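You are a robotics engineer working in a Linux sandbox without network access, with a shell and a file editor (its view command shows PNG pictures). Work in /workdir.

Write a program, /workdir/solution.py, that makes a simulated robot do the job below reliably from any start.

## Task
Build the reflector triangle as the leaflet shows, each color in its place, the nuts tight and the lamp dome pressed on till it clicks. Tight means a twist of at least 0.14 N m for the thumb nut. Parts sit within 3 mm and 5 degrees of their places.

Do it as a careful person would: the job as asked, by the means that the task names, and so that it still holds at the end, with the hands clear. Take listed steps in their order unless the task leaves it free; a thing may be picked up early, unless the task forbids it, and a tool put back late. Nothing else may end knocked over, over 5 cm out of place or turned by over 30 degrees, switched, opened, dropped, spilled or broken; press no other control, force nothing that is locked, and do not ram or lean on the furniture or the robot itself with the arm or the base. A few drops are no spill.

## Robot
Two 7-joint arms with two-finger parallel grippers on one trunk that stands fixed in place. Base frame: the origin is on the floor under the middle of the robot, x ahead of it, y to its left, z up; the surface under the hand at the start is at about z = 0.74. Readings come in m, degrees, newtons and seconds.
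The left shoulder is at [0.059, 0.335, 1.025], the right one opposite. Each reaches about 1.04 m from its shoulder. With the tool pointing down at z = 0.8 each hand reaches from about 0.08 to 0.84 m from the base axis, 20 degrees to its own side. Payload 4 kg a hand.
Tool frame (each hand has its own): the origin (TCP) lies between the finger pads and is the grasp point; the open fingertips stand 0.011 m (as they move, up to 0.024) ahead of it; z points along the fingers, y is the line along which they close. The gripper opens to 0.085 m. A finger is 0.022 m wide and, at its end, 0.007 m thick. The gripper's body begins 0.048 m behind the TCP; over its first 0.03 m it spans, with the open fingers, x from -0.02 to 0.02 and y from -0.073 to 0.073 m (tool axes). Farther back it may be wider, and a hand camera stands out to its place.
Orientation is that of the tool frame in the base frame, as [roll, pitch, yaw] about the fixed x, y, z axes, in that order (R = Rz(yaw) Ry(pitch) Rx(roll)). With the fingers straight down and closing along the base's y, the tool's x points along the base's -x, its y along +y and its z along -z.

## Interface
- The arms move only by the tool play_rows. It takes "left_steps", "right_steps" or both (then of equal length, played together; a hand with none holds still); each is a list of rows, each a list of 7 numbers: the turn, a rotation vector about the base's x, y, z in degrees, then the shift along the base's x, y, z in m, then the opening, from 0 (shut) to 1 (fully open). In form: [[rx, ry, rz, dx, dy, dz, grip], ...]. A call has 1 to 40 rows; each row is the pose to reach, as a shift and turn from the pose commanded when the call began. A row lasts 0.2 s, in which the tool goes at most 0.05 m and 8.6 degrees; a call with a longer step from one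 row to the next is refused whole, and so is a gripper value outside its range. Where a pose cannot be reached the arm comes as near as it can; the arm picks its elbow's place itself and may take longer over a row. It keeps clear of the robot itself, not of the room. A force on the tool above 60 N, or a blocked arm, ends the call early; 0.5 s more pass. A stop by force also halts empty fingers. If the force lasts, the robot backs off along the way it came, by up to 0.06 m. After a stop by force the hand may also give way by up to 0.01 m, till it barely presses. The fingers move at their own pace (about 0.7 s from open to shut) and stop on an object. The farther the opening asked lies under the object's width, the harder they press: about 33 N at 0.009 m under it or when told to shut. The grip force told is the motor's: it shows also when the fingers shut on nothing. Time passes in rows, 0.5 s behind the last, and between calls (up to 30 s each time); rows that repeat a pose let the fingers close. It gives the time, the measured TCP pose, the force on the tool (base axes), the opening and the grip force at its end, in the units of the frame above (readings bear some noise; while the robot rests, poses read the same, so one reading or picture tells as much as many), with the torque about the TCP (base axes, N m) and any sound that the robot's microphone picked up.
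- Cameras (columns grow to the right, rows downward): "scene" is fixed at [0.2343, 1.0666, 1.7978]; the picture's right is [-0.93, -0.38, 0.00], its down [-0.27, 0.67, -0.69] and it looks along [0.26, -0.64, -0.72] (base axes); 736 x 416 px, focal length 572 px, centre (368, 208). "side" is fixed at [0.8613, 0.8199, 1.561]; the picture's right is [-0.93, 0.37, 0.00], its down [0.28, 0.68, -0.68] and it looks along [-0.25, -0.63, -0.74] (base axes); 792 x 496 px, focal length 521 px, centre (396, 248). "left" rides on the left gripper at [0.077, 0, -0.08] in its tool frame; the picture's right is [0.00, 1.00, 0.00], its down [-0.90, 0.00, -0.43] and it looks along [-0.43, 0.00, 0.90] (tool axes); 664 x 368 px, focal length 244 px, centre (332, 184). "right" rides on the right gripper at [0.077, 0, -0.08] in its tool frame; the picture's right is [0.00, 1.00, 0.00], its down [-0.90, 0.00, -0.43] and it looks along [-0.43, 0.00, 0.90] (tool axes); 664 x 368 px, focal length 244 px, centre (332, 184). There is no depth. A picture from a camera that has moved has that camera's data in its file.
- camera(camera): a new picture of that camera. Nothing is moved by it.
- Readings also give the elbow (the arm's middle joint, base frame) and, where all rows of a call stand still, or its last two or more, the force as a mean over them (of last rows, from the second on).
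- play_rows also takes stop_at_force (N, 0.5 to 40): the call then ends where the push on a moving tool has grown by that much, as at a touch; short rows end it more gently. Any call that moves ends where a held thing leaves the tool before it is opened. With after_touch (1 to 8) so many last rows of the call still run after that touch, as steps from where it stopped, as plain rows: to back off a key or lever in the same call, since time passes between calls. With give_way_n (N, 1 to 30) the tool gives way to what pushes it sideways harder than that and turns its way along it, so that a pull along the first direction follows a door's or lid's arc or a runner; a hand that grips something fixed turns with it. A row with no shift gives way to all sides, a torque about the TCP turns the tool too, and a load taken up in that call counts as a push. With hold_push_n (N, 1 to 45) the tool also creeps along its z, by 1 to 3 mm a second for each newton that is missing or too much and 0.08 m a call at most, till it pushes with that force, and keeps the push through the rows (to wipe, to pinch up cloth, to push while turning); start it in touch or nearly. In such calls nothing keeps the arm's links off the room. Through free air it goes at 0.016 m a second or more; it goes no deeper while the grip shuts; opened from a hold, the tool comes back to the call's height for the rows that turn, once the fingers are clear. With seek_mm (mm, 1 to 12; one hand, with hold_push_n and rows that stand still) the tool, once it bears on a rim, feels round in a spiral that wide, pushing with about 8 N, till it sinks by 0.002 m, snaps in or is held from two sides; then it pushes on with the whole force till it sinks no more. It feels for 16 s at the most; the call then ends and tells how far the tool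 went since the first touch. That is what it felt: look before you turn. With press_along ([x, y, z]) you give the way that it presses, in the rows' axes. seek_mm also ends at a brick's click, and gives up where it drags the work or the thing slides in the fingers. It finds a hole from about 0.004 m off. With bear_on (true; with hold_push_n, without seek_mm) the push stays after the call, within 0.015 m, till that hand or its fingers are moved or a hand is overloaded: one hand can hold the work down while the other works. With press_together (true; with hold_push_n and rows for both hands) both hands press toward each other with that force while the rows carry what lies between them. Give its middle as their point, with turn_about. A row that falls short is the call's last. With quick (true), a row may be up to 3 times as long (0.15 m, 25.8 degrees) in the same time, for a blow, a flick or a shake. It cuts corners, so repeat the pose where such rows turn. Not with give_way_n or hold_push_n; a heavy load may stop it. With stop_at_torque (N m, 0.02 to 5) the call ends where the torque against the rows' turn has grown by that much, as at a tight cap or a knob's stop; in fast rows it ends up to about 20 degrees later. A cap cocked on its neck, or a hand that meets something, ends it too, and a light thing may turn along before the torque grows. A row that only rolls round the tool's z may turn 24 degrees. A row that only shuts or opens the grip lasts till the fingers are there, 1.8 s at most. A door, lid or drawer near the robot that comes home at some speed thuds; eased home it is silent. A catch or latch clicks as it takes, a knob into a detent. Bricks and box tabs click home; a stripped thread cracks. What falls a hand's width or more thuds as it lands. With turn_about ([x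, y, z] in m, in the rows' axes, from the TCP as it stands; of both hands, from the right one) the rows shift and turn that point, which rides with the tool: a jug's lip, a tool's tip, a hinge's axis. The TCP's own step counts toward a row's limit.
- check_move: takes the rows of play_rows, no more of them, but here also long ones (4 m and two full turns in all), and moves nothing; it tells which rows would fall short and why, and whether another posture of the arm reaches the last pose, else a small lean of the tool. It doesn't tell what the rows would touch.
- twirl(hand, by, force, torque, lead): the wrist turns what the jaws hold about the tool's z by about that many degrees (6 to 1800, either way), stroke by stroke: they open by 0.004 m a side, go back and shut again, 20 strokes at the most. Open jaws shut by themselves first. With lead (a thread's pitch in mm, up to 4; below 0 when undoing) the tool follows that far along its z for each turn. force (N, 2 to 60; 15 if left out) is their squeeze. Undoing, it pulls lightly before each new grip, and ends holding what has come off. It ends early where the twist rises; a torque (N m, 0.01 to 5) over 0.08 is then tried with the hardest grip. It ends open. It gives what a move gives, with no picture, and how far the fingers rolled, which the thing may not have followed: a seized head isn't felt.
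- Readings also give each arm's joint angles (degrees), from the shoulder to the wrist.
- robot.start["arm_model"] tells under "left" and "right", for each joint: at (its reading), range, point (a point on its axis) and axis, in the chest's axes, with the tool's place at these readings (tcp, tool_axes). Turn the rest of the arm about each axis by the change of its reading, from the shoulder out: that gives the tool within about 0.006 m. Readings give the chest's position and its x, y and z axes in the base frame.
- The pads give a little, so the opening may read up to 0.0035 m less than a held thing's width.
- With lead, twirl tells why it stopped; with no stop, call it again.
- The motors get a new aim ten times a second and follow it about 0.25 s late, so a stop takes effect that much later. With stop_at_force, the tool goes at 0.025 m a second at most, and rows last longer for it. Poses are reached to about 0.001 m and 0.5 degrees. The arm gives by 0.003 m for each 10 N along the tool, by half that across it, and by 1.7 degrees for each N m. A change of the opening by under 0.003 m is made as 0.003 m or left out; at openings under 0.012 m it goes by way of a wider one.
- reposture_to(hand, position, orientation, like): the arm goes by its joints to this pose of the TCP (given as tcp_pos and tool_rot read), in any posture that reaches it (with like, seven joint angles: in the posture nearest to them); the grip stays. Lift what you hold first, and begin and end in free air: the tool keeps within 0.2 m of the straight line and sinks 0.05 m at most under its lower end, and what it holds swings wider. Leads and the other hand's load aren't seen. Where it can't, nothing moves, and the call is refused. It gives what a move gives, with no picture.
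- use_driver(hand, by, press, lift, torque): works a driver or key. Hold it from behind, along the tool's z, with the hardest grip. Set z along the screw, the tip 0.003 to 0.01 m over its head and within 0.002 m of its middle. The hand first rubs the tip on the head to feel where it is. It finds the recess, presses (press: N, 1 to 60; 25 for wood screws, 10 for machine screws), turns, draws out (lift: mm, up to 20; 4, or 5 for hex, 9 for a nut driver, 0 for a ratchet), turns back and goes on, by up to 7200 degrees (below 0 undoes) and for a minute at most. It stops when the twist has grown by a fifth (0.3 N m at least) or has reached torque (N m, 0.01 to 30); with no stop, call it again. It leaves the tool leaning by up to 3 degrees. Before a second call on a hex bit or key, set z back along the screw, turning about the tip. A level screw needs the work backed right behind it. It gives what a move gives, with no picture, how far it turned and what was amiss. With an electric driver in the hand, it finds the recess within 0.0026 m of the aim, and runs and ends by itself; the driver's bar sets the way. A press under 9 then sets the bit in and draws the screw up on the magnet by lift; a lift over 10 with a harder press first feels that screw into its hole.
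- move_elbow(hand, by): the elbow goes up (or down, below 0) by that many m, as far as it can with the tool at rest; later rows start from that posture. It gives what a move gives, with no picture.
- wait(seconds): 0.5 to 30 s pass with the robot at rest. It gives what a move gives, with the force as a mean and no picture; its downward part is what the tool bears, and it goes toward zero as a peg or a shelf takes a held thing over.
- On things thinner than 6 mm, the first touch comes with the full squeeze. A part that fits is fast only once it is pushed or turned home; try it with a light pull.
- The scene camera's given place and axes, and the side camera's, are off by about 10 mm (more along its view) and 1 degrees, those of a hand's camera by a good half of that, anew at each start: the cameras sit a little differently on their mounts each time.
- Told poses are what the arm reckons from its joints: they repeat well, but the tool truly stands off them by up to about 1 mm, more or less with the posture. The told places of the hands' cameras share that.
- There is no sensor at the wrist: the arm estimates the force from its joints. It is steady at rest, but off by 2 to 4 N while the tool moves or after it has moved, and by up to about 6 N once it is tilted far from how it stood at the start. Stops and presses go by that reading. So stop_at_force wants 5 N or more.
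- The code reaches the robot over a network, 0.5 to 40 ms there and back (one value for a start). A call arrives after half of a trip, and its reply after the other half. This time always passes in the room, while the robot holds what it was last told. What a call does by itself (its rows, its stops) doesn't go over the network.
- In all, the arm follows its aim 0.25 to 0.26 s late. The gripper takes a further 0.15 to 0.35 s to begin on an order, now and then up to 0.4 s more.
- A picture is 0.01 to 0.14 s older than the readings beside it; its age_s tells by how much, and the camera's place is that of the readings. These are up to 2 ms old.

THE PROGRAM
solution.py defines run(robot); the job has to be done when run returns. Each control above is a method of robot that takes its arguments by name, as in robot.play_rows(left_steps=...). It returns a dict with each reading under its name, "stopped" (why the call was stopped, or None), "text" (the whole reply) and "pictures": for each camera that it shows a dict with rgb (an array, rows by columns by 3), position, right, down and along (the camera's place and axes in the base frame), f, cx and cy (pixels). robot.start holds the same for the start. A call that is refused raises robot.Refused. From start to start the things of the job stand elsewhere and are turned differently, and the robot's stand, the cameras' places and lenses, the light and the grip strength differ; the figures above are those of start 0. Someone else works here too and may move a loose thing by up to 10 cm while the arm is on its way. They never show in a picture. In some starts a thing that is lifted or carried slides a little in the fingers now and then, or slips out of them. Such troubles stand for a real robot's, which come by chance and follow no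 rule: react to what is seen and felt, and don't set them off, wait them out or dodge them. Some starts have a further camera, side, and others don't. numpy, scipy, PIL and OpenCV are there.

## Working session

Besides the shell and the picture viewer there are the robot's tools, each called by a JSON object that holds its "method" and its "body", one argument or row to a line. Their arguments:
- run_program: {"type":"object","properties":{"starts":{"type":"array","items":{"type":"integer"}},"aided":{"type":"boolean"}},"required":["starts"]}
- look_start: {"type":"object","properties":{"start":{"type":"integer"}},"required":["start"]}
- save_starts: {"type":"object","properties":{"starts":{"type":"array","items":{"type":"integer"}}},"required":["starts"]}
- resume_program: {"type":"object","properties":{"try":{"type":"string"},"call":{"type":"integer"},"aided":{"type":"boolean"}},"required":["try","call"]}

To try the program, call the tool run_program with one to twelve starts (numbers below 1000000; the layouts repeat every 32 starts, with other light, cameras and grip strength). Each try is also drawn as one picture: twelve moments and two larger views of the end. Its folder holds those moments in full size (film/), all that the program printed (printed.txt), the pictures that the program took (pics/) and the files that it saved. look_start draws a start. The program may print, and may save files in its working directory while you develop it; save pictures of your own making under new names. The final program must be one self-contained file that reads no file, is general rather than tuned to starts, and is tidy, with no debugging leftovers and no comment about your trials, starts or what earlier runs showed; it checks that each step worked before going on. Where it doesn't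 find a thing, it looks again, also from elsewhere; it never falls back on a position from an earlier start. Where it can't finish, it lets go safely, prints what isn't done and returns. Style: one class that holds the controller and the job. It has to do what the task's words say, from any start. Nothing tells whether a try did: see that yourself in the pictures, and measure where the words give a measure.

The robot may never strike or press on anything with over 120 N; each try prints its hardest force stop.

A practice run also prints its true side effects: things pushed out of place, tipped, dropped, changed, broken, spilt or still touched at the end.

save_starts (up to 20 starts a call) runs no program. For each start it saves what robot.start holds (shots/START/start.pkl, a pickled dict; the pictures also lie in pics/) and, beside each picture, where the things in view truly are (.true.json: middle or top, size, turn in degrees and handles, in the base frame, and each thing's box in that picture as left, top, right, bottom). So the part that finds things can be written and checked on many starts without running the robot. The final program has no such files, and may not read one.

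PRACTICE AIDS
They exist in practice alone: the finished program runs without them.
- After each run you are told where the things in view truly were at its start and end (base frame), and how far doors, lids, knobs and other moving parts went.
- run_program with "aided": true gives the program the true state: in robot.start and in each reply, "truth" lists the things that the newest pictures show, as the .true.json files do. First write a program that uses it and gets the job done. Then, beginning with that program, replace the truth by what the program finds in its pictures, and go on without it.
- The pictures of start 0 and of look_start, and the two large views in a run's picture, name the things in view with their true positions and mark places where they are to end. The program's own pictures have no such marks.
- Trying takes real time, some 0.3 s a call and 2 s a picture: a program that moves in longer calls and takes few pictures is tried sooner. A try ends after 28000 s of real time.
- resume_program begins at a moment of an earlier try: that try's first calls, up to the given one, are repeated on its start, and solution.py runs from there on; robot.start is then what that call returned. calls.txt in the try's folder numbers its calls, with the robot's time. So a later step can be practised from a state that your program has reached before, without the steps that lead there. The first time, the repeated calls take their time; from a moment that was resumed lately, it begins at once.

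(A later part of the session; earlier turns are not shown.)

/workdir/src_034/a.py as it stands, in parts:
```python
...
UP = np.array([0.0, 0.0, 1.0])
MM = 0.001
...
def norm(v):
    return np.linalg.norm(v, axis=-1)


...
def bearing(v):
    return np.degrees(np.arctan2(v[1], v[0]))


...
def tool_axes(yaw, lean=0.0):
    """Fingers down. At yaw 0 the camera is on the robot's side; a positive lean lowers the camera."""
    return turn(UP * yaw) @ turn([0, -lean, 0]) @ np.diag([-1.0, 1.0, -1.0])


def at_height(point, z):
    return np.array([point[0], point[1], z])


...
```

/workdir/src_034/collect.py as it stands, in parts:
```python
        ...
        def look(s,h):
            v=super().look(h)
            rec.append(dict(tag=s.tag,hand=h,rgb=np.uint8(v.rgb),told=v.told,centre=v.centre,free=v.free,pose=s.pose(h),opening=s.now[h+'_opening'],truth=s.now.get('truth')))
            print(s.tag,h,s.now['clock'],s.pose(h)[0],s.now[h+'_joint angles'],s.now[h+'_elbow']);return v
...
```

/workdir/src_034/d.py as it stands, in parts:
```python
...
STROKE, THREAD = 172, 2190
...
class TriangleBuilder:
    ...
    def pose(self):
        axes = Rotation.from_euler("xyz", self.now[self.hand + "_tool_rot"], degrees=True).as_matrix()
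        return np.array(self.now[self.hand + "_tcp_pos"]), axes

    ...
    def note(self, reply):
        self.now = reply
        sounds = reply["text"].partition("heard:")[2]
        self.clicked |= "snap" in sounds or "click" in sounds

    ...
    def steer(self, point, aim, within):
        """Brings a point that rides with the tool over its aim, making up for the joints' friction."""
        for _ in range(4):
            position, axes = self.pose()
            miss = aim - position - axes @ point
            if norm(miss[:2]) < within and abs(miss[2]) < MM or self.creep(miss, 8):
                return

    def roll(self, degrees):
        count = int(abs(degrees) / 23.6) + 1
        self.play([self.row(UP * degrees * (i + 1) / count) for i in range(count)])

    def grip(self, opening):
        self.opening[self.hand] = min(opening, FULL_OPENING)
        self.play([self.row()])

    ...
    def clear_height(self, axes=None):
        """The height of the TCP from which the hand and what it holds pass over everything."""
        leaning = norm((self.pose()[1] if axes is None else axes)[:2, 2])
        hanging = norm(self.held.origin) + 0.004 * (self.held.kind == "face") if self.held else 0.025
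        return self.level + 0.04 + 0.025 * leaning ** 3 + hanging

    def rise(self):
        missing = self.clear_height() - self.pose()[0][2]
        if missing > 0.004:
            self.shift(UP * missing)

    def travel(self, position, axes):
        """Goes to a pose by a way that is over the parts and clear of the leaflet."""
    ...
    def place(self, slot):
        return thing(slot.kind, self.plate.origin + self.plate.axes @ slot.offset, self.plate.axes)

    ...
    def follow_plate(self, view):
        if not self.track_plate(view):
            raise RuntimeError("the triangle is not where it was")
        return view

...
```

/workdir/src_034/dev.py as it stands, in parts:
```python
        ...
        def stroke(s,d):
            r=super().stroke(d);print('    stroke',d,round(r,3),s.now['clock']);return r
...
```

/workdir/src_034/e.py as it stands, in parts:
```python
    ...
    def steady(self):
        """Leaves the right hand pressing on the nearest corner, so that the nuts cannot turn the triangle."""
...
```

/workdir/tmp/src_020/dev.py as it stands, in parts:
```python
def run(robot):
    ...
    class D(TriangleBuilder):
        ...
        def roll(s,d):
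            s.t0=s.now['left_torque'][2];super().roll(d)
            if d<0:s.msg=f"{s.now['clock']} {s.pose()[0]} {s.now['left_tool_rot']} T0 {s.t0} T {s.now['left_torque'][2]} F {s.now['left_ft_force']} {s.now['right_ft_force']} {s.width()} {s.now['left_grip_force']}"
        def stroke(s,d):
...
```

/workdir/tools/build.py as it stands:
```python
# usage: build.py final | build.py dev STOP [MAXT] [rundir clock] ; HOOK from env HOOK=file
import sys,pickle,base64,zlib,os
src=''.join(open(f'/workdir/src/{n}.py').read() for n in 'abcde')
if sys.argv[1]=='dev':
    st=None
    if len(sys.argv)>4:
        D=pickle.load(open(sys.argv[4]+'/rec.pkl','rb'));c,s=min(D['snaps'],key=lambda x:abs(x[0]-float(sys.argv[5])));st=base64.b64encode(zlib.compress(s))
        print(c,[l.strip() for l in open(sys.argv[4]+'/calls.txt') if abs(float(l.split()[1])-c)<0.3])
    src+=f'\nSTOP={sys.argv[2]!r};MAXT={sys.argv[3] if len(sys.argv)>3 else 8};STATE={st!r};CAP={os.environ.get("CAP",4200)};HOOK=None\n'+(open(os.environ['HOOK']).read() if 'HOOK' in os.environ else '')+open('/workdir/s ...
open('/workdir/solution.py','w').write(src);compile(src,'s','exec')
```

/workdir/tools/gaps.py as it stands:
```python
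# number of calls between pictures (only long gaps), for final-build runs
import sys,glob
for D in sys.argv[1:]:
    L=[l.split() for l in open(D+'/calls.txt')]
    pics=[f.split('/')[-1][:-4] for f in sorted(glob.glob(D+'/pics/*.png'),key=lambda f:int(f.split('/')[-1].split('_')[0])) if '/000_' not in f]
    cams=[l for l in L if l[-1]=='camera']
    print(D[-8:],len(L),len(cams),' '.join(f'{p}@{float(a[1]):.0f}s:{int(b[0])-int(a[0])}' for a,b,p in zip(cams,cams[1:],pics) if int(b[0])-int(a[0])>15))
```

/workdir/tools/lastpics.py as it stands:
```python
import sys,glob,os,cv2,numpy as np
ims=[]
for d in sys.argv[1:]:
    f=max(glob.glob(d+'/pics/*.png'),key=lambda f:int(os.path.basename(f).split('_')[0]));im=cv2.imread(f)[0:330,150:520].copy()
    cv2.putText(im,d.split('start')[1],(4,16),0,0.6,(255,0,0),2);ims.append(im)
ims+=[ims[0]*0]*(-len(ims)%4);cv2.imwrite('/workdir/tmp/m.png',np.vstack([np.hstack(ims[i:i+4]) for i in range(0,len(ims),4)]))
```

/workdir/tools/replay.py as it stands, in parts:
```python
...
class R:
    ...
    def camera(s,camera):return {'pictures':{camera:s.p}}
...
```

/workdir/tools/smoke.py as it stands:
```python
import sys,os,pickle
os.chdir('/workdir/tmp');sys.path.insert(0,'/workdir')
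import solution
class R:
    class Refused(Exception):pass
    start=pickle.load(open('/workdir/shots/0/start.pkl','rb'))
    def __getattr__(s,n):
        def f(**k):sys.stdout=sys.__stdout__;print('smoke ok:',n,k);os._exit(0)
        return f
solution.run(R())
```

{"method": "run_program", "body": {
  "starts": [256,257,258,259,260,261,262,263,267,268,284,286]
}}

```text
start 256: the program ran to its end; ended at 1180 s after 830 calls; force stops 0; side effects: none; picture: runs/034_start256/film.png
truly, at the start (base frame, m): back plate middle [0.656, 0.22, 0.764], turned -90.0 degrees; white round reflector middle [0.622, -0.019, 0.758], turned -90.0 degrees; red round reflector middle [0.552, 0.048, 0.758], turned -90.0 degrees; yellow round reflector middle [0.708, -0.025, 0.758], turned -154.0 degrees; red round reflector middle [0.59, -0.184, 0.758], turned 158.0 degrees; white round reflector middle [0.378, -0.23, 0.749], turned 11.0 degrees; red round reflector middle [0.79, -0.178, 0.758], turned -141.0 degrees; yellow round reflector middle [0.552, -0.019, 0.758], turned -90.0 degrees; red round reflector middle [0.622, 0.048, 0.758], turned -90.0 degrees; white round reflector middle [0.692, 0.048, 0.758], turned -90.0 degrees; red round reflector middle [0.552, -0.086, 0.758], turned -90.0 degrees; yellow round reflector middle [0.622, -0.086, 0.758], turned -90.0 degrees; red round reflector middle [0.715, -0.175, 0.758], turned 5.0 degrees; flasher unit middle [0.762, 0.355, 0.758], turned -90.0 degrees; orange face plate middle [0.656, 0.49, 0.765], turned -90.0 degrees; thumb nut middle [0.775, -0.007, 0.757], turned 119.0 degrees
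truly, at the end (base frame, m): back plate middle [0.657, 0.223, 0.764], turned -89.0 degrees; white round reflector middle [0.57, 0.323, 0.763], turned -60.0 degrees; red round reflector middle [0.571, 0.173, 0.763], turned -101.0 degrees; yellow round reflector middle [0.657, 0.273, 0.763], turned -134.0 degrees; red round reflector middle [0.57, 0.273, 0.763], turned -142.0 degrees; white round reflector middle [0.744, 0.225, 0.763], turned 64.0 degrees; red round reflector middle [0.7, 0.199, 0.763], turned -91.0 degrees; yellow round reflector middle [0.658, 0.174, 0.763], turned -90.0 degrees; red round reflector middle [0.613, 0.298, 0.763], turned -51.0 degrees; white round reflector middle [0.571, 0.122, 0.763], turned -91.0 degrees; red round reflector middle [0.615, 0.148, 0.763], turned -41.0 degrees; yellow round reflector middle [0.57, 0.223, 0.763], turned -71.0 degrees; red round reflector middle [0.7, 0.249, 0.763], turned -6.0 degrees; flasher unit middle [0.629, 0.223, 0.763], turned -99.0 degrees; orange face plate middle [0.656, 0.223, 0.768], turned -90.0 degrees; thumb nut middle [0.604, 0.265, 0.771], turned 101.0 degrees
The reflector triangle is built.

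start 257: the program ran to its end; ended at 1512 s after 1070 calls; force stops 0; side effects: none; picture: runs/034_start257/film.png
truly, at the start (base frame, m): back plate middle [0.606, 0.07, 0.764], turned -90.0 degrees; white round reflector middle [0.572, -0.169, 0.758], turned -90.0 degrees; red round reflector middle [0.502, -0.102, 0.758], turned -90.0 degrees; yellow round reflector middle [0.775, -0.34, 0.755], turned 80.0 degrees; red round reflector middle [0.449, -0.358, 0.749], turned 99.0 degrees; white round reflector middle [0.551, -0.4, 0.749], turned -177.0 degrees; red round reflector middle [0.698, -0.337, 0.758], turned 24.0 degrees; yellow round reflector middle [0.502, -0.169, 0.758], turned -90.0 degrees; red round reflector middle [0.572, -0.102, 0.758], turned -90.0 degrees; white round reflector middle [0.642, -0.102, 0.758], turned -90.0 degrees; red round reflector middle [0.502, -0.236, 0.758], turned -90.0 degrees; yellow round reflector middle [0.572, -0.236, 0.758], turned -90.0 degrees; red round reflector middle [0.664, -0.212, 0.758], turned 165.0 degrees; flasher unit middle [0.712, 0.205, 0.758], turned -90.0 degrees; orange face plate middle [0.529, 0.35, 0.765], turned 3.0 degrees; thumb nut middle [0.698, -0.132, 0.757], turned 169.0 degrees
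truly, at the end (base frame, m): back plate middle [0.61, 0.079, 0.764], turned -89.0 degrees; white round reflector middle [0.522, 0.178, 0.763], turned -70.0 degrees; red round reflector middle [0.525, 0.028, 0.763], turned -90.0 degrees; yellow round reflector middle [0.524, 0.079, 0.763], turned 128.0 degrees; red round reflector middle [0.653, 0.104, 0.763], turned 99.0 degrees; white round reflector middle [0.524, -0.022, 0.763], turned -135.0 degrees; red round reflector middle [0.654, 0.055, 0.763], turned 55.0 degrees; yellow round reflector middle [0.61, 0.129, 0.763], turned -29.0 degrees; red round reflector middle [0.524, 0.128, 0.763], turned -99.0 degrees; white round reflector middle [0.696, 0.08, 0.763], turned -79.0 degrees; red round reflector middle [0.566, 0.153, 0.763], turned -49.0 degrees; yellow round reflector middle [0.611, 0.029, 0.763], turned -39.0 degrees; red round reflector middle [0.568, 0.004, 0.763], turned -157.0 degrees; flasher unit middle [0.581, 0.079, 0.763], turned -110.0 degrees; orange face plate middle [0.567, 0.104, 0.768], turned 31.0 degrees; thumb nut middle [0.557, 0.12, 0.771], turned -151.0 degrees
Looking again: the red part is not where it was seen.
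Looking again: a nut does not get tight.
Looking again: a nut does not get tight.
Looking again: a nut does not get tight.
The reflector triangle is built.

start 258: the program ran to its end; ended at 1234 s after 860 calls; force stops 0; side effects: none; picture: runs/034_start258/film.png
truly, at the start (base frame, m): back plate middle [0.656, 0.17, 0.764], turned -90.0 degrees; white round reflector middle [0.622, -0.069, 0.758], turned -90.0 degrees; red round reflector middle [0.552, -0.002, 0.758], turned -90.0 degrees; yellow round reflector middle [0.71, -0.14, 0.758], turned -86.0 degrees; red round reflector middle [0.591, -0.298, 0.749], turned -62.0 degrees; white round reflector middle [0.501, -0.16, 0.758], turned -174.0 degrees; red round reflector middle [0.692, -0.069, 0.758], turned -90.0 degrees; yellow round reflector middle [0.552, -0.069, 0.758], turned -90.0 degrees; red round reflector middle [0.622, -0.002, 0.758], turned -90.0 degrees; white round reflector middle [0.692, -0.002, 0.758], turned -90.0 degrees; red round reflector middle [0.552, -0.136, 0.758], turned -90.0 degrees; yellow round reflector middle [0.622, -0.136, 0.758], turned -90.0 degrees; red round reflector middle [0.83, -0.233, 0.754], turned -19.0 degrees; flasher unit middle [0.734, 0.391, 0.758], turned 95.0 degrees; orange face plate middle [0.558, 0.439, 0.764], turned 180.0 degrees; thumb nut middle [0.802, -0.02, 0.757], turned -174.0 degrees
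truly, at the end (base frame, m): back plate middle [0.658, 0.17, 0.764], turned -89.0 degrees; white round reflector middle [0.574, 0.067, 0.763], turned -79.0 degrees; red round reflector middle [0.613, 0.244, 0.763], turned -100.0 degrees; yellow round reflector middle [0.66, 0.12, 0.763], turned -112.0 degrees; red round reflector middle [0.702, 0.146, 0.763], turned -89.0 degrees; white round reflector middle [0.745, 0.173, 0.763], turned -144.0 degrees; red round reflector middle [0.57, 0.218, 0.763], turned -48.0 degrees; yellow round reflector middle [0.657, 0.22, 0.763], turned -39.0 degrees; red round reflector middle [0.617, 0.094, 0.763], turned -58.0 degrees; white round reflector middle [0.569, 0.268, 0.763], turned -67.0 degrees; red round reflector middle [0.573, 0.118, 0.763], turned -29.0 degrees; yellow round reflector middle [0.571, 0.168, 0.763], turned -78.0 degrees; red round reflector middle [0.701, 0.196, 0.763], turned 56.0 degrees; flasher unit middle [0.63, 0.169, 0.763], turned 77.0 degrees; orange face plate middle [0.616, 0.144, 0.768], turned 151.0 degrees; thumb nut middle [0.677, 0.17, 0.771], turned 136.0 degrees
Looking again: the right arm stopped: stopped in row 3 (right hand): the held thing left the tool; the commanded pose is now the measured one.
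The reflector triangle is built.

start 259: the program ran to its end; ended at 1162 s after 838 calls; force stops 0; side effects: none; picture: runs/034_start259/film.png
truly, at the start (base frame, m): back plate middle [0.606, 0.27, 0.764], turned -90.0 degrees; white round reflector middle [0.572, 0.031, 0.758], turned -90.0 degrees; red round reflector middle [0.502, 0.098, 0.758], turned -90.0 degrees; yellow round reflector middle [0.771, -0.147, 0.755], turned 146.0 degrees; red round reflector middle [0.572, -0.192, 0.749], turned 130.0 degrees; white round reflector middle [0.43, -0.129, 0.753], turned -115.0 degrees; red round reflector middle [0.65, -0.129, 0.758], turned -60.0 degrees; yellow round reflector middle [0.502, 0.031, 0.758], turned -90.0 degrees; red round reflector middle [0.572, 0.098, 0.758], turned -90.0 degrees; white round reflector middle [0.642, 0.098, 0.758], turned -90.0 degrees; red round reflector middle [0.347, -0.046, 0.749], turned 27.0 degrees; yellow round reflector middle [0.56, -0.038, 0.758], turned -164.0 degrees; red round reflector middle [0.631, -0.044, 0.758], turned -24.0 degrees; flasher unit middle [0.712, 0.405, 0.758], turned -90.0 degrees; orange face plate middle [0.487, 0.547, 0.762], turned 90.0 degrees; thumb nut middle [0.735, 0.068, 0.757], turned 44.0 degrees
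truly, at the end (base frame, m): back plate middle [0.606, 0.275, 0.764], turned -90.0 degrees; white round reflector middle [0.519, 0.375, 0.763], turned -59.0 degrees; red round reflector middle [0.563, 0.35, 0.763], turned -90.0 degrees; yellow round reflector middle [0.606, 0.226, 0.763], turned -169.0 degrees; red round reflector middle [0.65, 0.251, 0.763], turned 151.0 degrees; white round reflector middle [0.693, 0.276, 0.763], turned -75.0 degrees; red round reflector middle [0.52, 0.225, 0.763], turned -9.0 degrees; yellow round reflector middle [0.607, 0.326, 0.763], turned -50.0 degrees; red round reflector middle [0.563, 0.2, 0.763], turned -60.0 degrees; white round reflector middle [0.521, 0.175, 0.763], turned -89.0 degrees; red round reflector middle [0.65, 0.301, 0.763], turned 77.0 degrees; yellow round reflector middle [0.52, 0.276, 0.763], turned -134.0 degrees; red round reflector middle [0.52, 0.325, 0.763], turned -13.0 degrees; flasher unit middle [0.577, 0.275, 0.763], turned -99.0 degrees; orange face plate middle [0.562, 0.3, 0.768], turned 30.0 degrees; thumb nut middle [0.554, 0.233, 0.771], turned -13.0 degrees
The reflector triangle is built.

start 260: the program ran to its end; ended at 1176 s after 826 calls; force stops 0; side effects: none; picture: runs/034_start260/film.png
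truly, at the start (base frame, m): back plate middle [0.606, 0.17, 0.764], turned -90.0 degrees; white round reflector middle [0.572, -0.069, 0.758], turned -90.0 degrees; red round reflector middle [0.502, -0.002, 0.758], turned -90.0 degrees; yellow round reflector middle [0.786, -0.079, 0.749], turned 88.0 degrees; red round reflector middle [0.348, -0.185, 0.749], turned -102.0 degrees; white round reflector middle [0.523, -0.341, 0.749], turned -14.0 degrees; red round reflector middle [0.632, -0.068, 0.758], turned 145.0 degrees; yellow round reflector middle [0.502, -0.069, 0.758], turned -90.0 degrees; red round reflector middle [0.572, -0.002, 0.758], turned -90.0 degrees; white round reflector middle [0.642, -0.002, 0.758], turned -90.0 degrees; red round reflector middle [0.502, -0.136, 0.758], turned -90.0 degrees; yellow round reflector middle [0.572, -0.136, 0.758], turned -90.0 degrees; red round reflector middle [0.648, -0.13, 0.758], turned -126.0 degrees; flasher unit middle [0.712, 0.305, 0.758], turned -90.0 degrees; orange face plate middle [0.449, 0.456, 0.759], turned 78.0 degrees; thumb nut middle [0.725, -0.059, 0.757], turned 112.0 degrees
truly, at the end (base frame, m): back plate middle [0.61, 0.173, 0.764], turned -91.0 degrees; white round reflector middle [0.696, 0.171, 0.763], turned -73.0 degrees; red round reflector middle [0.565, 0.099, 0.763], turned -30.0 degrees; yellow round reflector middle [0.609, 0.122, 0.763], turned 77.0 degrees; red round reflector middle [0.652, 0.147, 0.763], turned -28.0 degrees; white round reflector middle [0.522, 0.073, 0.763], turned 15.0 degrees; red round reflector middle [0.568, 0.248, 0.763], turned 135.0 degrees; yellow round reflector middle [0.611, 0.223, 0.763], turned -38.0 degrees; red round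 reflector middle [0.523, 0.124, 0.763], turned -81.0 degrees; white round reflector middle [0.524, 0.274, 0.763], turned -68.0 degrees; red round reflector middle [0.524, 0.224, 0.763], turned -100.0 degrees; yellow round reflector middle [0.524, 0.174, 0.763], turned -61.0 degrees; red round reflector middle [0.653, 0.197, 0.763], turned -133.0 degrees; flasher unit middle [0.581, 0.173, 0.763], turned -112.0 degrees; orange face plate middle [0.568, 0.198, 0.768], turned 29.0 degrees; thumb nut middle [0.558, 0.215, 0.771], turned 22.0 degrees
Looking again: the fingers did not close on the red part.
Looking again: the left arm stopped: stopped in row 12 (left hand): the held thing left the tool; the commanded pose is now the measured one.
The reflector triangle is built.

start 261: the program ran to its end; ended at 1192 s after 824 calls; force stops 0; side effects: none; picture: runs/034_start261/film.png
truly, at the start (base frame, m): back plate middle [0.656, 0.22, 0.764], turned -90.0 degrees; white round reflector middle [0.622, -0.019, 0.758], turned -90.0 degrees; red round reflector middle [0.552, 0.048, 0.758], turned -90.0 degrees; yellow round reflector middle [0.704, -0.178, 0.758], turned 169.0 degrees; red round reflector middle [0.626, -0.198, 0.755], turned 8.0 degrees; white round reflector middle [0.459, -0.22, 0.749], turned 99.0 degrees; red round reflector middle [0.823, -0.1, 0.756], turned 81.0 degrees; yellow round reflector middle [0.552, -0.019, 0.758], turned -90.0 degrees; red round reflector middle [0.622, 0.048, 0.758], turned -90.0 degrees; white round reflector middle [0.692, 0.048, 0.758], turned -90.0 degrees; red round reflector middle [0.552, -0.086, 0.758], turned -90.0 degrees; yellow round reflector middle [0.622, -0.086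, 0.758], turned -90.0 degrees; red round reflector middle [0.707, -0.028, 0.758], turned -9.0 degrees; flasher unit middle [0.792, 0.428, 0.758], turned 95.0 degrees; orange face plate middle [0.597, 0.534, 0.765], turned -19.0 degrees; thumb nut middle [0.741, 0.027, 0.757], turned 0.0 degrees
truly, at the end (base frame, m): back plate middle [0.658, 0.223, 0.764], turned -90.0 degrees; white round reflector middle [0.571, 0.322, 0.763], turned -59.0 degrees; red round reflector middle [0.572, 0.173, 0.763], turned -99.0 degrees; yellow round reflector middle [0.658, 0.173, 0.763], turned 129.0 degrees; red round reflector middle [0.702, 0.198, 0.763], turned 51.0 degrees; white round reflector middle [0.745, 0.222, 0.763], turned 139.0 degrees; red round reflector middle [0.615, 0.148, 0.763], turned 160.0 degrees; yellow round reflector middle [0.658, 0.272, 0.763], turned -60.0 degrees; red round reflector middle [0.614, 0.298, 0.763], turned -50.0 degrees; white round reflector middle [0.571, 0.122, 0.763], turned -90.0 degrees; red round reflector middle [0.701, 0.248, 0.763], turned -49.0 degrees; yellow round reflector middle [0.572, 0.222, 0.763], turned -60.0 degrees; red round reflector middle [0.571, 0.273, 0.763], turned 31.0 degrees; flasher unit middle [0.63, 0.223, 0.763], turned 75.0 degrees; orange face plate middle [0.658, 0.223, 0.768], turned -90.0 degrees; thumb nut middle [0.605, 0.264, 0.771], turned -1.0 degrees
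Looking again: the red part is not where it was seen.
The reflector triangle is built.

start 262: the program ran to its end; ended at 1195 s after 829 calls; force stops 0; side effects: none; picture: runs/034_start262/film.png
truly, at the start (base frame, m): back plate middle [0.606, 0.22, 0.764], turned -90.0 degrees; white round reflector middle [0.578, -0.03, 0.758], turned 46.0 degrees; red round reflector middle [0.502, 0.048, 0.758], turned -90.0 degrees; yellow round reflector middle [0.774, -0.145, 0.756], turned -62.0 degrees; red round reflector middle [0.483, -0.196, 0.756], turned 121.0 degrees; white round reflector middle [0.558, -0.261, 0.749], turned -25.0 degrees; red round reflector middle [0.642, -0.019, 0.758], turned -90.0 degrees; yellow round reflector middle [0.502, -0.019, 0.758], turned -90.0 degrees; red round reflector middle [0.572, 0.048, 0.758], turned -90.0 degrees; white round reflector middle [0.642, 0.058, 0.758], turned -19.0 degrees; red round reflector middle [0.502, -0.086, 0.758], turned -90.0 degrees; yellow round reflector middle [0.572, -0.086, 0.758], turned -90.0 degrees; red round reflector middle [0.787, -0.067, 0.749], turned -29.0 degrees; flasher unit middle [0.712, 0.355, 0.758], turned -90.0 degrees; orange face plate middle [0.476, 0.511, 0.761], turned 79.0 degrees; thumb nut middle [0.702, 0.019, 0.757], turned -157.0 degrees
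truly, at the end (base frame, m): back plate middle [0.603, 0.229, 0.764], turned -88.0 degrees; white round reflector middle [0.513, 0.325, 0.763], turned 78.0 degrees; red round reflector middle [0.558, 0.302, 0.763], turned -98.0 degrees; yellow round reflector middle [0.605, 0.179, 0.763], turned -43.0 degrees; red round reflector middle [0.645, 0.255, 0.763], turned 121.0 degrees; white round reflector middle [0.519, 0.126, 0.763], turned -32.0 degrees; red round reflector middle [0.562, 0.153, 0.763], turned -27.0 degrees; yellow round reflector middle [0.516, 0.226, 0.763], turned -68.0 degrees; red round reflector middle [0.518, 0.176, 0.763], turned -78.0 degrees; white round reflector middle [0.689, 0.231, 0.763], turned 4.0 degrees; red round reflector middle [0.515, 0.275, 0.763], turned -69.0 degrees; yellow round reflector middle [0.601, 0.279, 0.763], turned -28.0 degrees; red round reflector middle [0.647, 0.205, 0.763], turned 42.0 degrees; flasher unit middle [0.574, 0.228, 0.763], turned -97.0 degrees; orange face plate middle [0.558, 0.252, 0.768], turned 32.0 degrees; thumb nut middle [0.549, 0.268, 0.771], turned -153.0 degrees
Looking again: the right arm stopped: stopped in row 8 (right hand): the held thing left the tool; the commanded pose is now the measured one.
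Looking again: a nut does not get tight.
The reflector triangle is built.

start 263: the program ran to its end; ended at 1129 s after 776 calls; force stops 0; side effects: none; picture: runs/034_start263/film.png
truly, at the start (base frame, m): back plate middle [0.656, 0.07, 0.764], turned -90.0 degrees; white round reflector middle [0.622, -0.169, 0.758], turned -90.0 degrees; red round reflector middle [0.552, -0.102, 0.758], turned -90.0 degrees; yellow round reflector middle [0.723, -0.22, 0.758], turned -6.0 degrees; red round reflector middle [0.602, -0.386, 0.749], turned -156.0 degrees; white round reflector middle [0.482, -0.405, 0.749], turned 76.0 degrees; red round reflector middle [0.692, -0.169, 0.758], turned -90.0 degrees; yellow round reflector middle [0.552, -0.169, 0.758], turned -90.0 degrees; red round reflector middle [0.634, -0.11, 0.758], turned 7.0 degrees; white round reflector middle [0.692, -0.102, 0.758], turned -90.0 degrees; red round reflector middle [0.552, -0.236, 0.758], turned -90.0 degrees; yellow round reflector middle [0.622, -0.236, 0.758], turned -90.0 degrees; red round reflector middle [0.823, -0.197, 0.756], turned -157.0 degrees; flasher unit middle [0.762, 0.205, 0.758], turned -90.0 degrees; orange face plate middle [0.656, 0.34, 0.765], turned -90.0 degrees; thumb nut middle [0.748, -0.142, 0.757], turned -44.0 degrees
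truly, at the end (base frame, m): back plate middle [0.654, 0.072, 0.764], turned -89.0 degrees; white round reflector middle [0.566, 0.172, 0.763], turned -70.0 degrees; red round reflector middle [0.568, 0.021, 0.763], turned -79.0 degrees; yellow round reflector middle [0.654, 0.023, 0.763], turned 45.0 degrees; red round reflector middle [0.697, 0.048, 0.763], turned 174.0 degrees; white round reflector middle [0.568, -0.029, 0.763], turned 118.0 degrees; red round reflector middle [0.612, -0.003, 0.763], turned -49.0 degrees; yellow round reflector middle [0.568, 0.072, 0.763], turned -69.0 degrees; red round reflector middle [0.567, 0.121, 0.763], turned -1.0 degrees; white round reflector middle [0.741, 0.073, 0.763], turned -49.0 degrees; red round reflector middle [0.61, 0.146, 0.763], turned -99.0 degrees; yellow round reflector middle [0.654, 0.123, 0.763], turned 171.0 degrees; red round reflector middle [0.697, 0.098, 0.763], turned -129.0 degrees; flasher unit middle [0.625, 0.072, 0.763], turned -100.0 degrees; orange face plate middle [0.654, 0.073, 0.768], turned -89.0 degrees; thumb nut middle [0.673, 0.073, 0.771], turned -139.0 degrees
The reflector triangle is built.

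start 267: the program ran to its end; ended at 1051 s after 750 calls; force stops 0; side effects: none; picture: runs/034_start267/film.png
truly, at the start (base frame, m): back plate middle [0.606, 0.17, 0.764], turned -90.0 degrees; white round reflector middle [0.572, -0.069, 0.758], turned -90.0 degrees; red round reflector middle [0.502, -0.002, 0.758], turned -90.0 degrees; yellow round reflector middle [0.766, -0.171, 0.758], turned -85.0 degrees; red round reflector middle [0.371, -0.164, 0.749], turned 144.0 degrees; white round reflector middle [0.552, -0.293, 0.749], turned -22.0 degrees; red round reflector middle [0.662, -0.111, 0.758], turned 93.0 degrees; yellow round reflector middle [0.502, -0.069, 0.758], turned -90.0 degrees; red round reflector middle [0.572, -0.002, 0.758], turned -90.0 degrees; white round reflector middle [0.633, 0.003, 0.758], turned -50.0 degrees; red round reflector middle [0.502, -0.136, 0.758], turned -90.0 degrees; yellow round reflector middle [0.572, -0.136, 0.758], turned -90.0 degrees; red round reflector middle [0.633, -0.187, 0.758], turned 139.0 degrees; flasher unit middle [0.712, 0.305, 0.758], turned -90.0 degrees; orange face plate middle [0.606, 0.44, 0.765], turned -90.0 degrees; thumb nut middle [0.712, -0.009, 0.757], turned 95.0 degrees
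truly, at the end (base frame, m): back plate middle [0.605, 0.176, 0.764], turned -89.0 degrees; white round reflector middle [0.516, 0.273, 0.763], turned -58.0 degrees; red round reflector middle [0.649, 0.152, 0.763], turned -67.0 degrees; yellow round reflector middle [0.607, 0.126, 0.763], turned -83.0 degrees; red round reflector middle [0.648, 0.202, 0.763], turned -164.0 degrees; white round reflector middle [0.52, 0.073, 0.763], turned 10.0 degrees; red round reflector middle [0.518, 0.223, 0.763], turned 135.0 degrees; yellow round reflector middle [0.603, 0.226, 0.763], turned -29.0 degrees; red round reflector middle [0.564, 0.1, 0.763], turned -29.0 degrees; white round reflector middle [0.692, 0.178, 0.763], turned -38.0 degrees; red round reflector middle [0.56, 0.25, 0.763], turned -89.0 degrees; yellow round reflector middle [0.519, 0.174, 0.763], turned -68.0 degrees; red round reflector middle [0.52, 0.123, 0.763], turned 100.0 degrees; flasher unit middle [0.577, 0.175, 0.763], turned -108.0 degrees; orange face plate middle [0.605, 0.176, 0.768], turned -89.0 degrees; thumb nut middle [0.553, 0.133, 0.771], turned 77.0 degrees
The reflector triangle is built.

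start 268: the program ran to its end; ended at 1123 s after 792 calls; force stops 0; side effects: none; picture: runs/034_start268/film.png
truly, at the start (base frame, m): back plate middle [0.656, 0.22, 0.764], turned -90.0 degrees; white round reflector middle [0.622, -0.019, 0.758], turned -90.0 degrees; red round reflector middle [0.552, 0.048, 0.758], turned -90.0 degrees; yellow round reflector middle [0.832, -0.167, 0.754], turned 17.0 degrees; red round reflector middle [0.427, -0.172, 0.749], turned -6.0 degrees; white round reflector middle [0.556, -0.189, 0.758], turned 36.0 degrees; red round reflector middle [0.674, -0.167, 0.758], turned -114.0 degrees; yellow round reflector middle [0.552, -0.019, 0.758], turned -90.0 degrees; red round reflector middle [0.623, 0.057, 0.758], turned -166.0 degrees; white round reflector middle [0.698, 0.039, 0.758], turned 96.0 degrees; red round reflector middle [0.552, -0.086, 0.758], turned -90.0 degrees; yellow round reflector middle [0.64, -0.087, 0.758], turned -109.0 degrees; red round reflector middle [0.758, -0.167, 0.758], turned -106.0 degrees; flasher unit middle [0.762, 0.355, 0.758], turned -90.0 degrees; orange face plate middle [0.571, 0.526, 0.765], turned 67.0 degrees; thumb nut middle [0.787, 0.032, 0.757], turned 92.0 degrees
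truly, at the end (base frame, m): back plate middle [0.654, 0.223, 0.764], turned -89.0 degrees; white round reflector middle [0.568, 0.121, 0.763], turned -81.0 degrees; red round reflector middle [0.569, 0.172, 0.763], turned -79.0 degrees; yellow round reflector middle [0.655, 0.173, 0.763], turned 48.0 degrees; red round reflector middle [0.611, 0.147, 0.763], turned 75.0 degrees; white round reflector middle [0.741, 0.224, 0.763], turned 66.0 degrees; red round reflector middle [0.698, 0.198, 0.763], turned -63.0 degrees; yellow round reflector middle [0.654, 0.272, 0.763], turned -29.0 degrees; red round reflector middle [0.567, 0.272, 0.763], turned 174.0 degrees; white round reflector middle [0.566, 0.321, 0.763], turned 116.0 degrees; red round reflector middle [0.61, 0.297, 0.763], turned -90.0 degrees; yellow round reflector middle [0.568, 0.222, 0.763], turned -89.0 degrees; red round reflector middle [0.697, 0.248, 0.763], turned -55.0 degrees; flasher unit middle [0.625, 0.222, 0.763], turned -99.0 degrees; orange face plate middle [0.611, 0.247, 0.768], turned 31.0 degrees; thumb nut middle [0.601, 0.264, 0.771], turned -163.0 degrees
The reflector triangle is built.

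start 284: the program ran to its end; ended at 1240 s after 885 calls; force stops 0; side effects: none; picture: runs/034_start284/film.png
truly, at the start (base frame, m): back plate middle [0.656, 0.22, 0.764], turned -90.0 degrees; white round reflector middle [0.622, -0.019, 0.758], turned -90.0 degrees; red round reflector middle [0.552, 0.048, 0.758], turned -90.0 degrees; yellow round reflector middle [0.747, -0.209, 0.749], turned -106.0 degrees; red round reflector middle [0.581, -0.248, 0.749], turned -78.0 degrees; white round reflector middle [0.568, -0.169, 0.758], turned -141.0 degrees; red round reflector middle [0.692, -0.019, 0.758], turned -90.0 degrees; yellow round reflector middle [0.552, -0.019, 0.758], turned -90.0 degrees; red round reflector middle [0.622, 0.048, 0.758], turned -90.0 degrees; white round reflector middle [0.698, 0.036, 0.758], turned 110.0 degrees; red round reflector middle [0.552, -0.086, 0.758], turned -90.0 degrees; yellow round reflector middle [0.622, -0.086, 0.758], turned -90.0 degrees; red round reflector middle [0.827, -0.138, 0.755], turned -140.0 degrees; flasher unit middle [0.762, 0.355, 0.758], turned -90.0 degrees; orange face plate middle [0.656, 0.49, 0.765], turned -90.0 degrees; thumb nut middle [0.748, 0.02, 0.757], turned 159.0 degrees
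truly, at the end (base frame, m): back plate middle [0.659, 0.219, 0.764], turned -91.0 degrees; white round reflector middle [0.575, 0.321, 0.763], turned -61.0 degrees; red round reflector middle [0.571, 0.171, 0.763], turned -91.0 degrees; yellow round reflector middle [0.658, 0.169, 0.763], turned -128.0 degrees; red round reflector middle [0.703, 0.243, 0.763], turned -80.0 degrees; white round reflector middle [0.746, 0.218, 0.763], turned -102.0 degrees; red round reflector middle [0.573, 0.271, 0.763], turned -65.0 degrees; yellow round reflector middle [0.659, 0.27, 0.763], turned -52.0 degrees; red round reflector middle [0.617, 0.295, 0.763], turned -111.0 degrees; white round reflector middle [0.57, 0.121, 0.763], turned 109.0 degrees; red round reflector middle [0.614, 0.145, 0.763], turned -21.0 degrees; yellow round reflector middle [0.573, 0.222, 0.763], turned -72.0 degrees; red round reflector middle [0.702, 0.194, 0.763], turned -104.0 degrees; flasher unit middle [0.63, 0.22, 0.763], turned -101.0 degrees; orange face plate middle [0.658, 0.219, 0.768], turned -91.0 degrees; thumb nut middle [0.607, 0.262, 0.771], turned 146.0 degrees
Looking again: the right arm stopped: stopped in row 12 (right hand): the held thing left the tool; the commanded pose is now the measured one.
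Looking again: the left arm stopped: stopped in row 5 (left hand): the held thing left the tool; the commanded pose is now the measured one.
The reflector triangle is built.

start 286: the program ran to its end; ended at 1130 s after 779 calls; force stops 0; side effects: none; picture: runs/034_start286/film.png
truly, at the start (base frame, m): back plate middle [0.656, 0.12, 0.764], turned -90.0 degrees; white round reflector middle [0.622, -0.119, 0.758], turned -90.0 degrees; red round reflector middle [0.552, -0.052, 0.758], turned -90.0 degrees; yellow round reflector middle [0.685, -0.137, 0.758], turned -46.0 degrees; red round reflector middle [0.477, -0.351, 0.749], turned 167.0 degrees; white round reflector middle [0.633, -0.396, 0.749], turned 113.0 degrees; red round reflector middle [0.705, -0.303, 0.754], turned -148.0 degrees; yellow round reflector middle [0.552, -0.119, 0.758], turned -90.0 degrees; red round reflector middle [0.622, -0.052, 0.758], turned -90.0 degrees; white round reflector middle [0.697, -0.062, 0.758], turned 92.0 degrees; red round reflector middle [0.555, -0.208, 0.758], turned 4.0 degrees; yellow round reflector middle [0.622, -0.186, 0.758], turned -90.0 degrees; red round reflector middle [0.792, -0.267, 0.758], turned 84.0 degrees; flasher unit middle [0.789, 0.338, 0.758], turned -161.0 degrees; orange face plate middle [0.534, 0.383, 0.762], turned 179.0 degrees; thumb nut middle [0.767, -0.09, 0.757], turned -90.0 degrees
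truly, at the end (base frame, m): back plate middle [0.653, 0.126, 0.764], turned -88.0 degrees; white round reflector middle [0.739, 0.129, 0.763], turned -68.0 degrees; red round reflector middle [0.608, 0.199, 0.763], turned -59.0 degrees; yellow round reflector middle [0.655, 0.076, 0.763], turned -20.0 degrees; red round reflector middle [0.697, 0.102, 0.763], turned -172.0 degrees; white round reflector middle [0.569, 0.023, 0.763], turned 154.0 degrees; red round reflector middle [0.695, 0.152, 0.763], turned 166.0 degrees; yellow round reflector middle [0.566, 0.123, 0.763], turned -68.0 degrees; red round reflector middle [0.568, 0.073, 0.763], turned -99.0 degrees; white round reflector middle [0.564, 0.223, 0.763], turned 114.0 degrees; red round reflector middle [0.565, 0.173, 0.763], turned 46.0 degrees; yellow round reflector middle [0.651, 0.176, 0.763], turned -38.0 degrees; red round reflector middle [0.612, 0.05, 0.763], turned 106.0 degrees; flasher unit middle [0.624, 0.124, 0.763], turned -179.0 degrees; orange face plate middle [0.61, 0.1, 0.768], turned 151.0 degrees; thumb nut middle [0.672, 0.126, 0.771], turned -148.0 degrees
Looking again: the yellow part is not where it was seen.
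The reflector triangle is built.
```

```bash
cd /workdir; python3 tools/lastpics.py runs/034_*; python3 tools/gaps.py runs/034_*
```

```text
start256 830 130 630_left@745s:71 704_left@872s:70 776_left@1000s:76
start257 1070 140 595_left@718s:97 696_left@870s:105 820_left@1073s:40 861_left@1114s:106 985_left@1319s:47 1048_left@1412s:45
start258 860 130 576_left@689s:16 644_left@784s:79 726_left@916s:67 795_left@1039s:78
start259 838 121 155_left@177s:21 461_left@533s:28 598_left@697s:104 706_left@856s:74 783_left@982s:78
start260 826 131 305_left@360s:16 621_left@742s:68 692_left@868s:70 764_left@990s:77
start261 824 127 196_left@232s:16 619_left@763s:65 687_left@879s:83 773_left@1012s:73
start262 829 129 571_left@688s:68 643_left@810s:66 711_left@928s:102 832_left@1125s:18
start263 776 123 566_left@682s:65 634_left@807s:68 705_left@930s:82
start267 750 119 471_left@538s:16 544_left@629s:65 613_left@745s:73 689_left@870s:74 778_left@1023s:16
start268 792 126 586_left@702s:70 659_left@828s:76 737_left@950s:75
start284 885 139 359_left@416s:16 602_left@703s:16 676_left@813s:74 753_left@940s:75 830_left@1061s:77
start286 779 124 560_left@694s:72 635_left@820s:68 705_left@938s:89
```

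View /workdir/tmp/m.png

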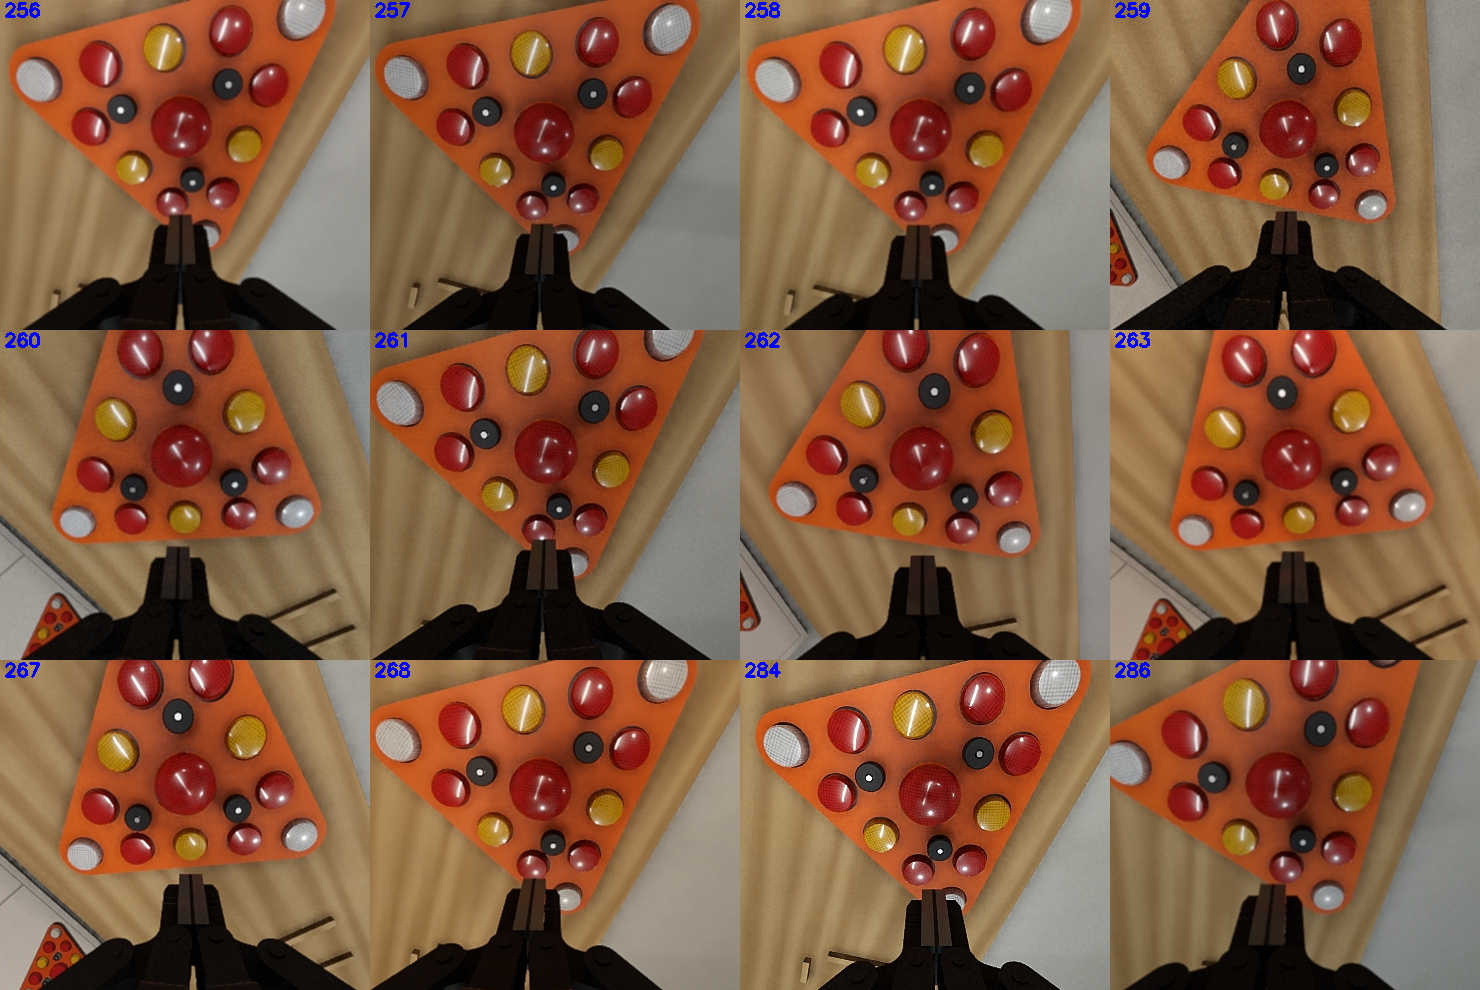

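```bash
cd /workdir; grep -n -A12 "def stroke(s" runs/022_start81/solution.py | cut -c1-260; for r in runs/022_*; do echo $r $(grep -m1 -o "w 0.021[0-9] [0-9.]*$" $r/log.txt); grep "stroke 22" $r/log.txt | head -3 | cut -c1-200; done
```

```text
1292:    def stroke(self, degrees):
1293-        """Grips the nut, turns it, lets go and turns back. Returns the twist that letting go took off the wrist;
1294-        unlike the reading itself, this difference is free of the joints' friction."""
1295-        self.grip(0.0)
1296-        if abs(self.width() - PARTS["nut"].width) > 0.003:
1297-            raise RuntimeError("there is no nut between the fingers")
1298-        self.roll(-degrees)
1299-        loaded = self.now["left_torque"][2]
1300-        self.grip(0.028)
1301-        twist = loaded - self.now["left_torque"][2]
1302-        self.roll(degrees)
1303-        return twist
1304-
--
1486:        def stroke(s,d):
1487-            def T():return f"{s.now['left_torque'][2]:.2f}/{s.now['left_tool_rot'][2]}"
1488-            s.grip(0.0);m=[T()]
1489-            if abs(s.width()-0.022)>0.003:raise RuntimeError('no nut between the fingers')
1490-            s.roll(-d);a=s.now['left_torque'][2];m.append(T());w=s.width()
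1491-            if d<172 or len(m)and int(s.now['clock'])%3==0:
1492-                s.wait();m.append(T());s.wait();m.append(T())
1493-            s.grip(0.028);r=a-s.now['left_torque'][2];m.append('open '+T())
1494-            if len(m)>3:s.wait();m.append(T())
1495-            if 'truth' in s.now and (d<172 or not sum(x.turned for x in s.slots if not x.fast)):
1496-                s.look();s.wait();q=s.now;m+=[f"TRUE {t['centre']} {t['yaw']}" for t in q['truth'] if 'thumb' in t['name'] and norm((t['centre']-s.pose()[0])[:2])<0.01]
1497-            s.roll(d);print('    stroke',d,round(r,3),s.now['clock'],w,*m);return r
1498-        def calibrate(s,h):
runs/022_start100 w 0.0216 27.6
    stroke 22 0.05 760.0 0.022 0.11/132.2 -0.04/110.2 -0.08/110.1 -0.10/110.1 open -0.09/110.1 -0.10/110.1
    stroke 22 0.04 769.3 0.022 -0.15/132.2 0.04/110.3 0.04/110.3 0.02/110.3 open 0.00/110.0 0.01/110.0
    stroke 22 0.1 778.9 0.022 -0.01/132.1 0.14/110.2 0.13/110.1 0.07/110.1 open 0.04/110.1 0.02/110.1
runs/022_start133 w 0.0216 44.8
    stroke 22 0.51 858.1 0.0216 0.21/131.9 0.70/110.9 0.52/110.5 0.53/110.3 open 0.19/110.3 0.19/110.3
    stroke 22 0.25 867.0 0.0216 0.20/132.1 0.57/110.7 0.41/110.4 0.34/110.2 open 0.32/109.7 0.32/109.7
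    stroke 22 0.34 1010.7 0.0212 0.21/132.0 0.44/110.8 0.25/110.5 0.31/110.4 open 0.10/109.9 0.10/109.9 TRUE [0.607, 0.264, 0.771] 8.0
runs/022_start135 w 0.0216 27.5
    stroke 22 0.1 965.8 0.0221 -0.09/131.8 0.20/110.6 0.16/110.4 0.15/110.3 open 0.10/110.0 0.11/110.0
    stroke 22 0.09 977.0 0.0221 0.00/131.9 0.13/110.3 0.09/110.2 0.06/110.2 open 0.04/110.1 0.04/110.2
    stroke 22 0.16 986.3 0.0221 -0.14/132.0 0.02/110.3 -0.01/110.2 -0.05/110.2 open -0.14/109.7 -0.13/109.8
runs/022_start137 w 0.0216 40.1
    stroke 22 0.31 787.0 0.0221 -0.05/132.3 0.27/110.9 0.17/110.8 0.14/110.7 open -0.04/110.1 -0.02/110.1
    stroke 22 0.28 797.4 0.0221 -0.02/132.4 0.33/110.7 0.19/110.5 0.25/110.4 open 0.05/110.4 0.05/110.4
    stroke 22 0.23 945.7 0.0216 -0.09/132.1 0.21/110.7 0.03/110.6 0.05/110.5 open -0.02/110.2 -0.01/110.2
runs/022_start138 w 0.0216 40.6
    stroke 22 0.33 796.3 0.0219 -0.01/131.9 0.24/110.6 0.16/110.4 0.19/110.2 open -0.09/109.7 -0.09/109.7
    stroke 22 0.31 805.3 0.0219 -0.03/131.8 0.29/110.6 0.14/110.4 0.07/110.2 open -0.02/109.7 0.00/109.7
    stroke 22 0.22 948.2 0.0213 0.06/132.0 0.25/110.4 0.25/110.2 0.05/110.0 open 0.03/109.9 0.05/110.0
runs/022_start144 w 0.0211 35.0
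    stroke 22 0.24 859.6 0.0211 0.09/131.9 0.29/109.9 0.28/109.8 0.24/109.8 open 0.05/109.8 0.05/109.8
    stroke 22 0.23 869.0 0.0211 0.09/131.9 0.31/109.9 0.27/109.9 0.26/109.8 open 0.08/109.8 0.10/109.8
    stroke 22 0.3 1015.0 0.0215 0.18/131.8 0.49/110.2 0.29/110.0 0.34/110.0 open 0.19/110.0 0.19/110.0 TRUE [0.553, 0.165, 0.771] 41.0
runs/022_start158 w 0.0216 42.5
    stroke 22 0.34 845.1 0.0221 -0.02/131.8 0.35/110.3 0.21/110.1 0.13/110.0 open 0.01/110.0 0.00/110.0 TRUE [0.678, 0.122, 0.771] -161.0
    stroke 22 0.28 855.0 0.0221 0.04/131.7 0.40/110.5 0.25/110.2 0.10/110.1 open 0.12/109.9 0.12/109.9 TRUE [0.678, 0.122, 0.771] -162.0
    stroke 22 0.17 1006.8 0.0213 0.09/131.9 0.19/110.2 0.11/110.0 0.01/109.8 open 0.02/109.8 0.02/109.8
runs/022_start81 w 0.0216 32.9
    stroke 22 0.15 898.5 0.0212 0.04/132.0 0.18/110.3 0.14/110.1 0.08/110.1 open 0.03/109.8 0.03/109.9
    stroke 22 0.11 907.8 0.0212 0.04/131.9 0.21/110.3 0.13/110.2 0.11/110.1 open 0.10/109.6 0.10/109.6
    stroke 22 0.26 1043.6 0.0216 -0.13/131.8 0.25/110.1 0.15/109.9 0.11/109.8 open -0.01/109.8 -0.02/109.8 TRUE [0.555, 0.115, 0.771] -79.0
```

```bash
cd /workdir && cat > tmp/hook10.py <<'EOF'

def HOOK(b):
    # tightening experiment: true nut angle against twist, then variants
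    R=b.robot
    def Y():
        q=R.camera(camera='left');y=[t['yaw'] for t in q['truth'] if 'thumb' in t['name'] and norm((t['centre']-b.pose()[0])[:2])<0.012]
        p=[t['yaw'] for t in q['truth'] if 'face' in t['name']]
        return f"{y[0]-p[0]:.0f}" if y and p else '?'
    def tighten(slot):
        if b.steadied is None:b.steady()
        yaw=min(bearing(b.place(slot).origin-b.shoulder["left"])+348,b.steadied+STROKE-100);b.opening["left"]=0.028
        b.travel(at_height(b.place(slot).origin,b.clear_height()),tool_axes(yaw));b.follow_plate(b.look());stud=b.place(slot).origin
        def aim(z=0):b.steer(0*UP,at_height(stud,b.level+0.0435+z),0.8*MM)
        aim();print('X NUT start',Y())
        for d in [172]*12+[76]:aim();b.stroke(d)
        aim();b.grip(0.0);o=[f"F{b.now['left_grip_force']} {Y()}:{b.now['left_torque'][2]:.2f}"]
        for i in range(14):b.roll(-4);o.append(f"{Y()}:{b.now['left_torque'][2]:.2f}")
        b.grip(0.028);o.append(f"open {Y()}:{b.now['left_torque'][2]:.2f}");b.roll(56);print('X slow from 2140',*o)
        def rep(name,n,f):
            o=[]
            for i in range(n):t=f();o.append(f'{Y()}:{t:.2f}')
            print('X',name,*o)
        rep('plain',4,lambda:(aim(),b.stroke(22))[1])
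        rep('long',2,lambda:(aim(),b.stroke(70))[1])
        rep('deep',3,lambda:(aim(-0.0015),b.stroke(22))[1])
        aim()
        for i in range(2):
            r=R.twirl(hand='left',by=60,force=60,torque=0.35,lead=1);b.note(r);print('X twirl',Y(),r['left_grip_force'],r['left_opening'],r['text'][:260].replace('\n','|'))
        b.opening['left']=r['left_opening'];slot.fast=True;b.rise()
    b.tighten=tighten
EOF
HOOK=tmp/hook10.py CAP=5000 python3 tools/build.py dev none 8 && python3 -u tools/smoke.py 2>&1 | tail -1 | cut -c1-30
```

```text
smoke ok: reposture_to {'hand'
```

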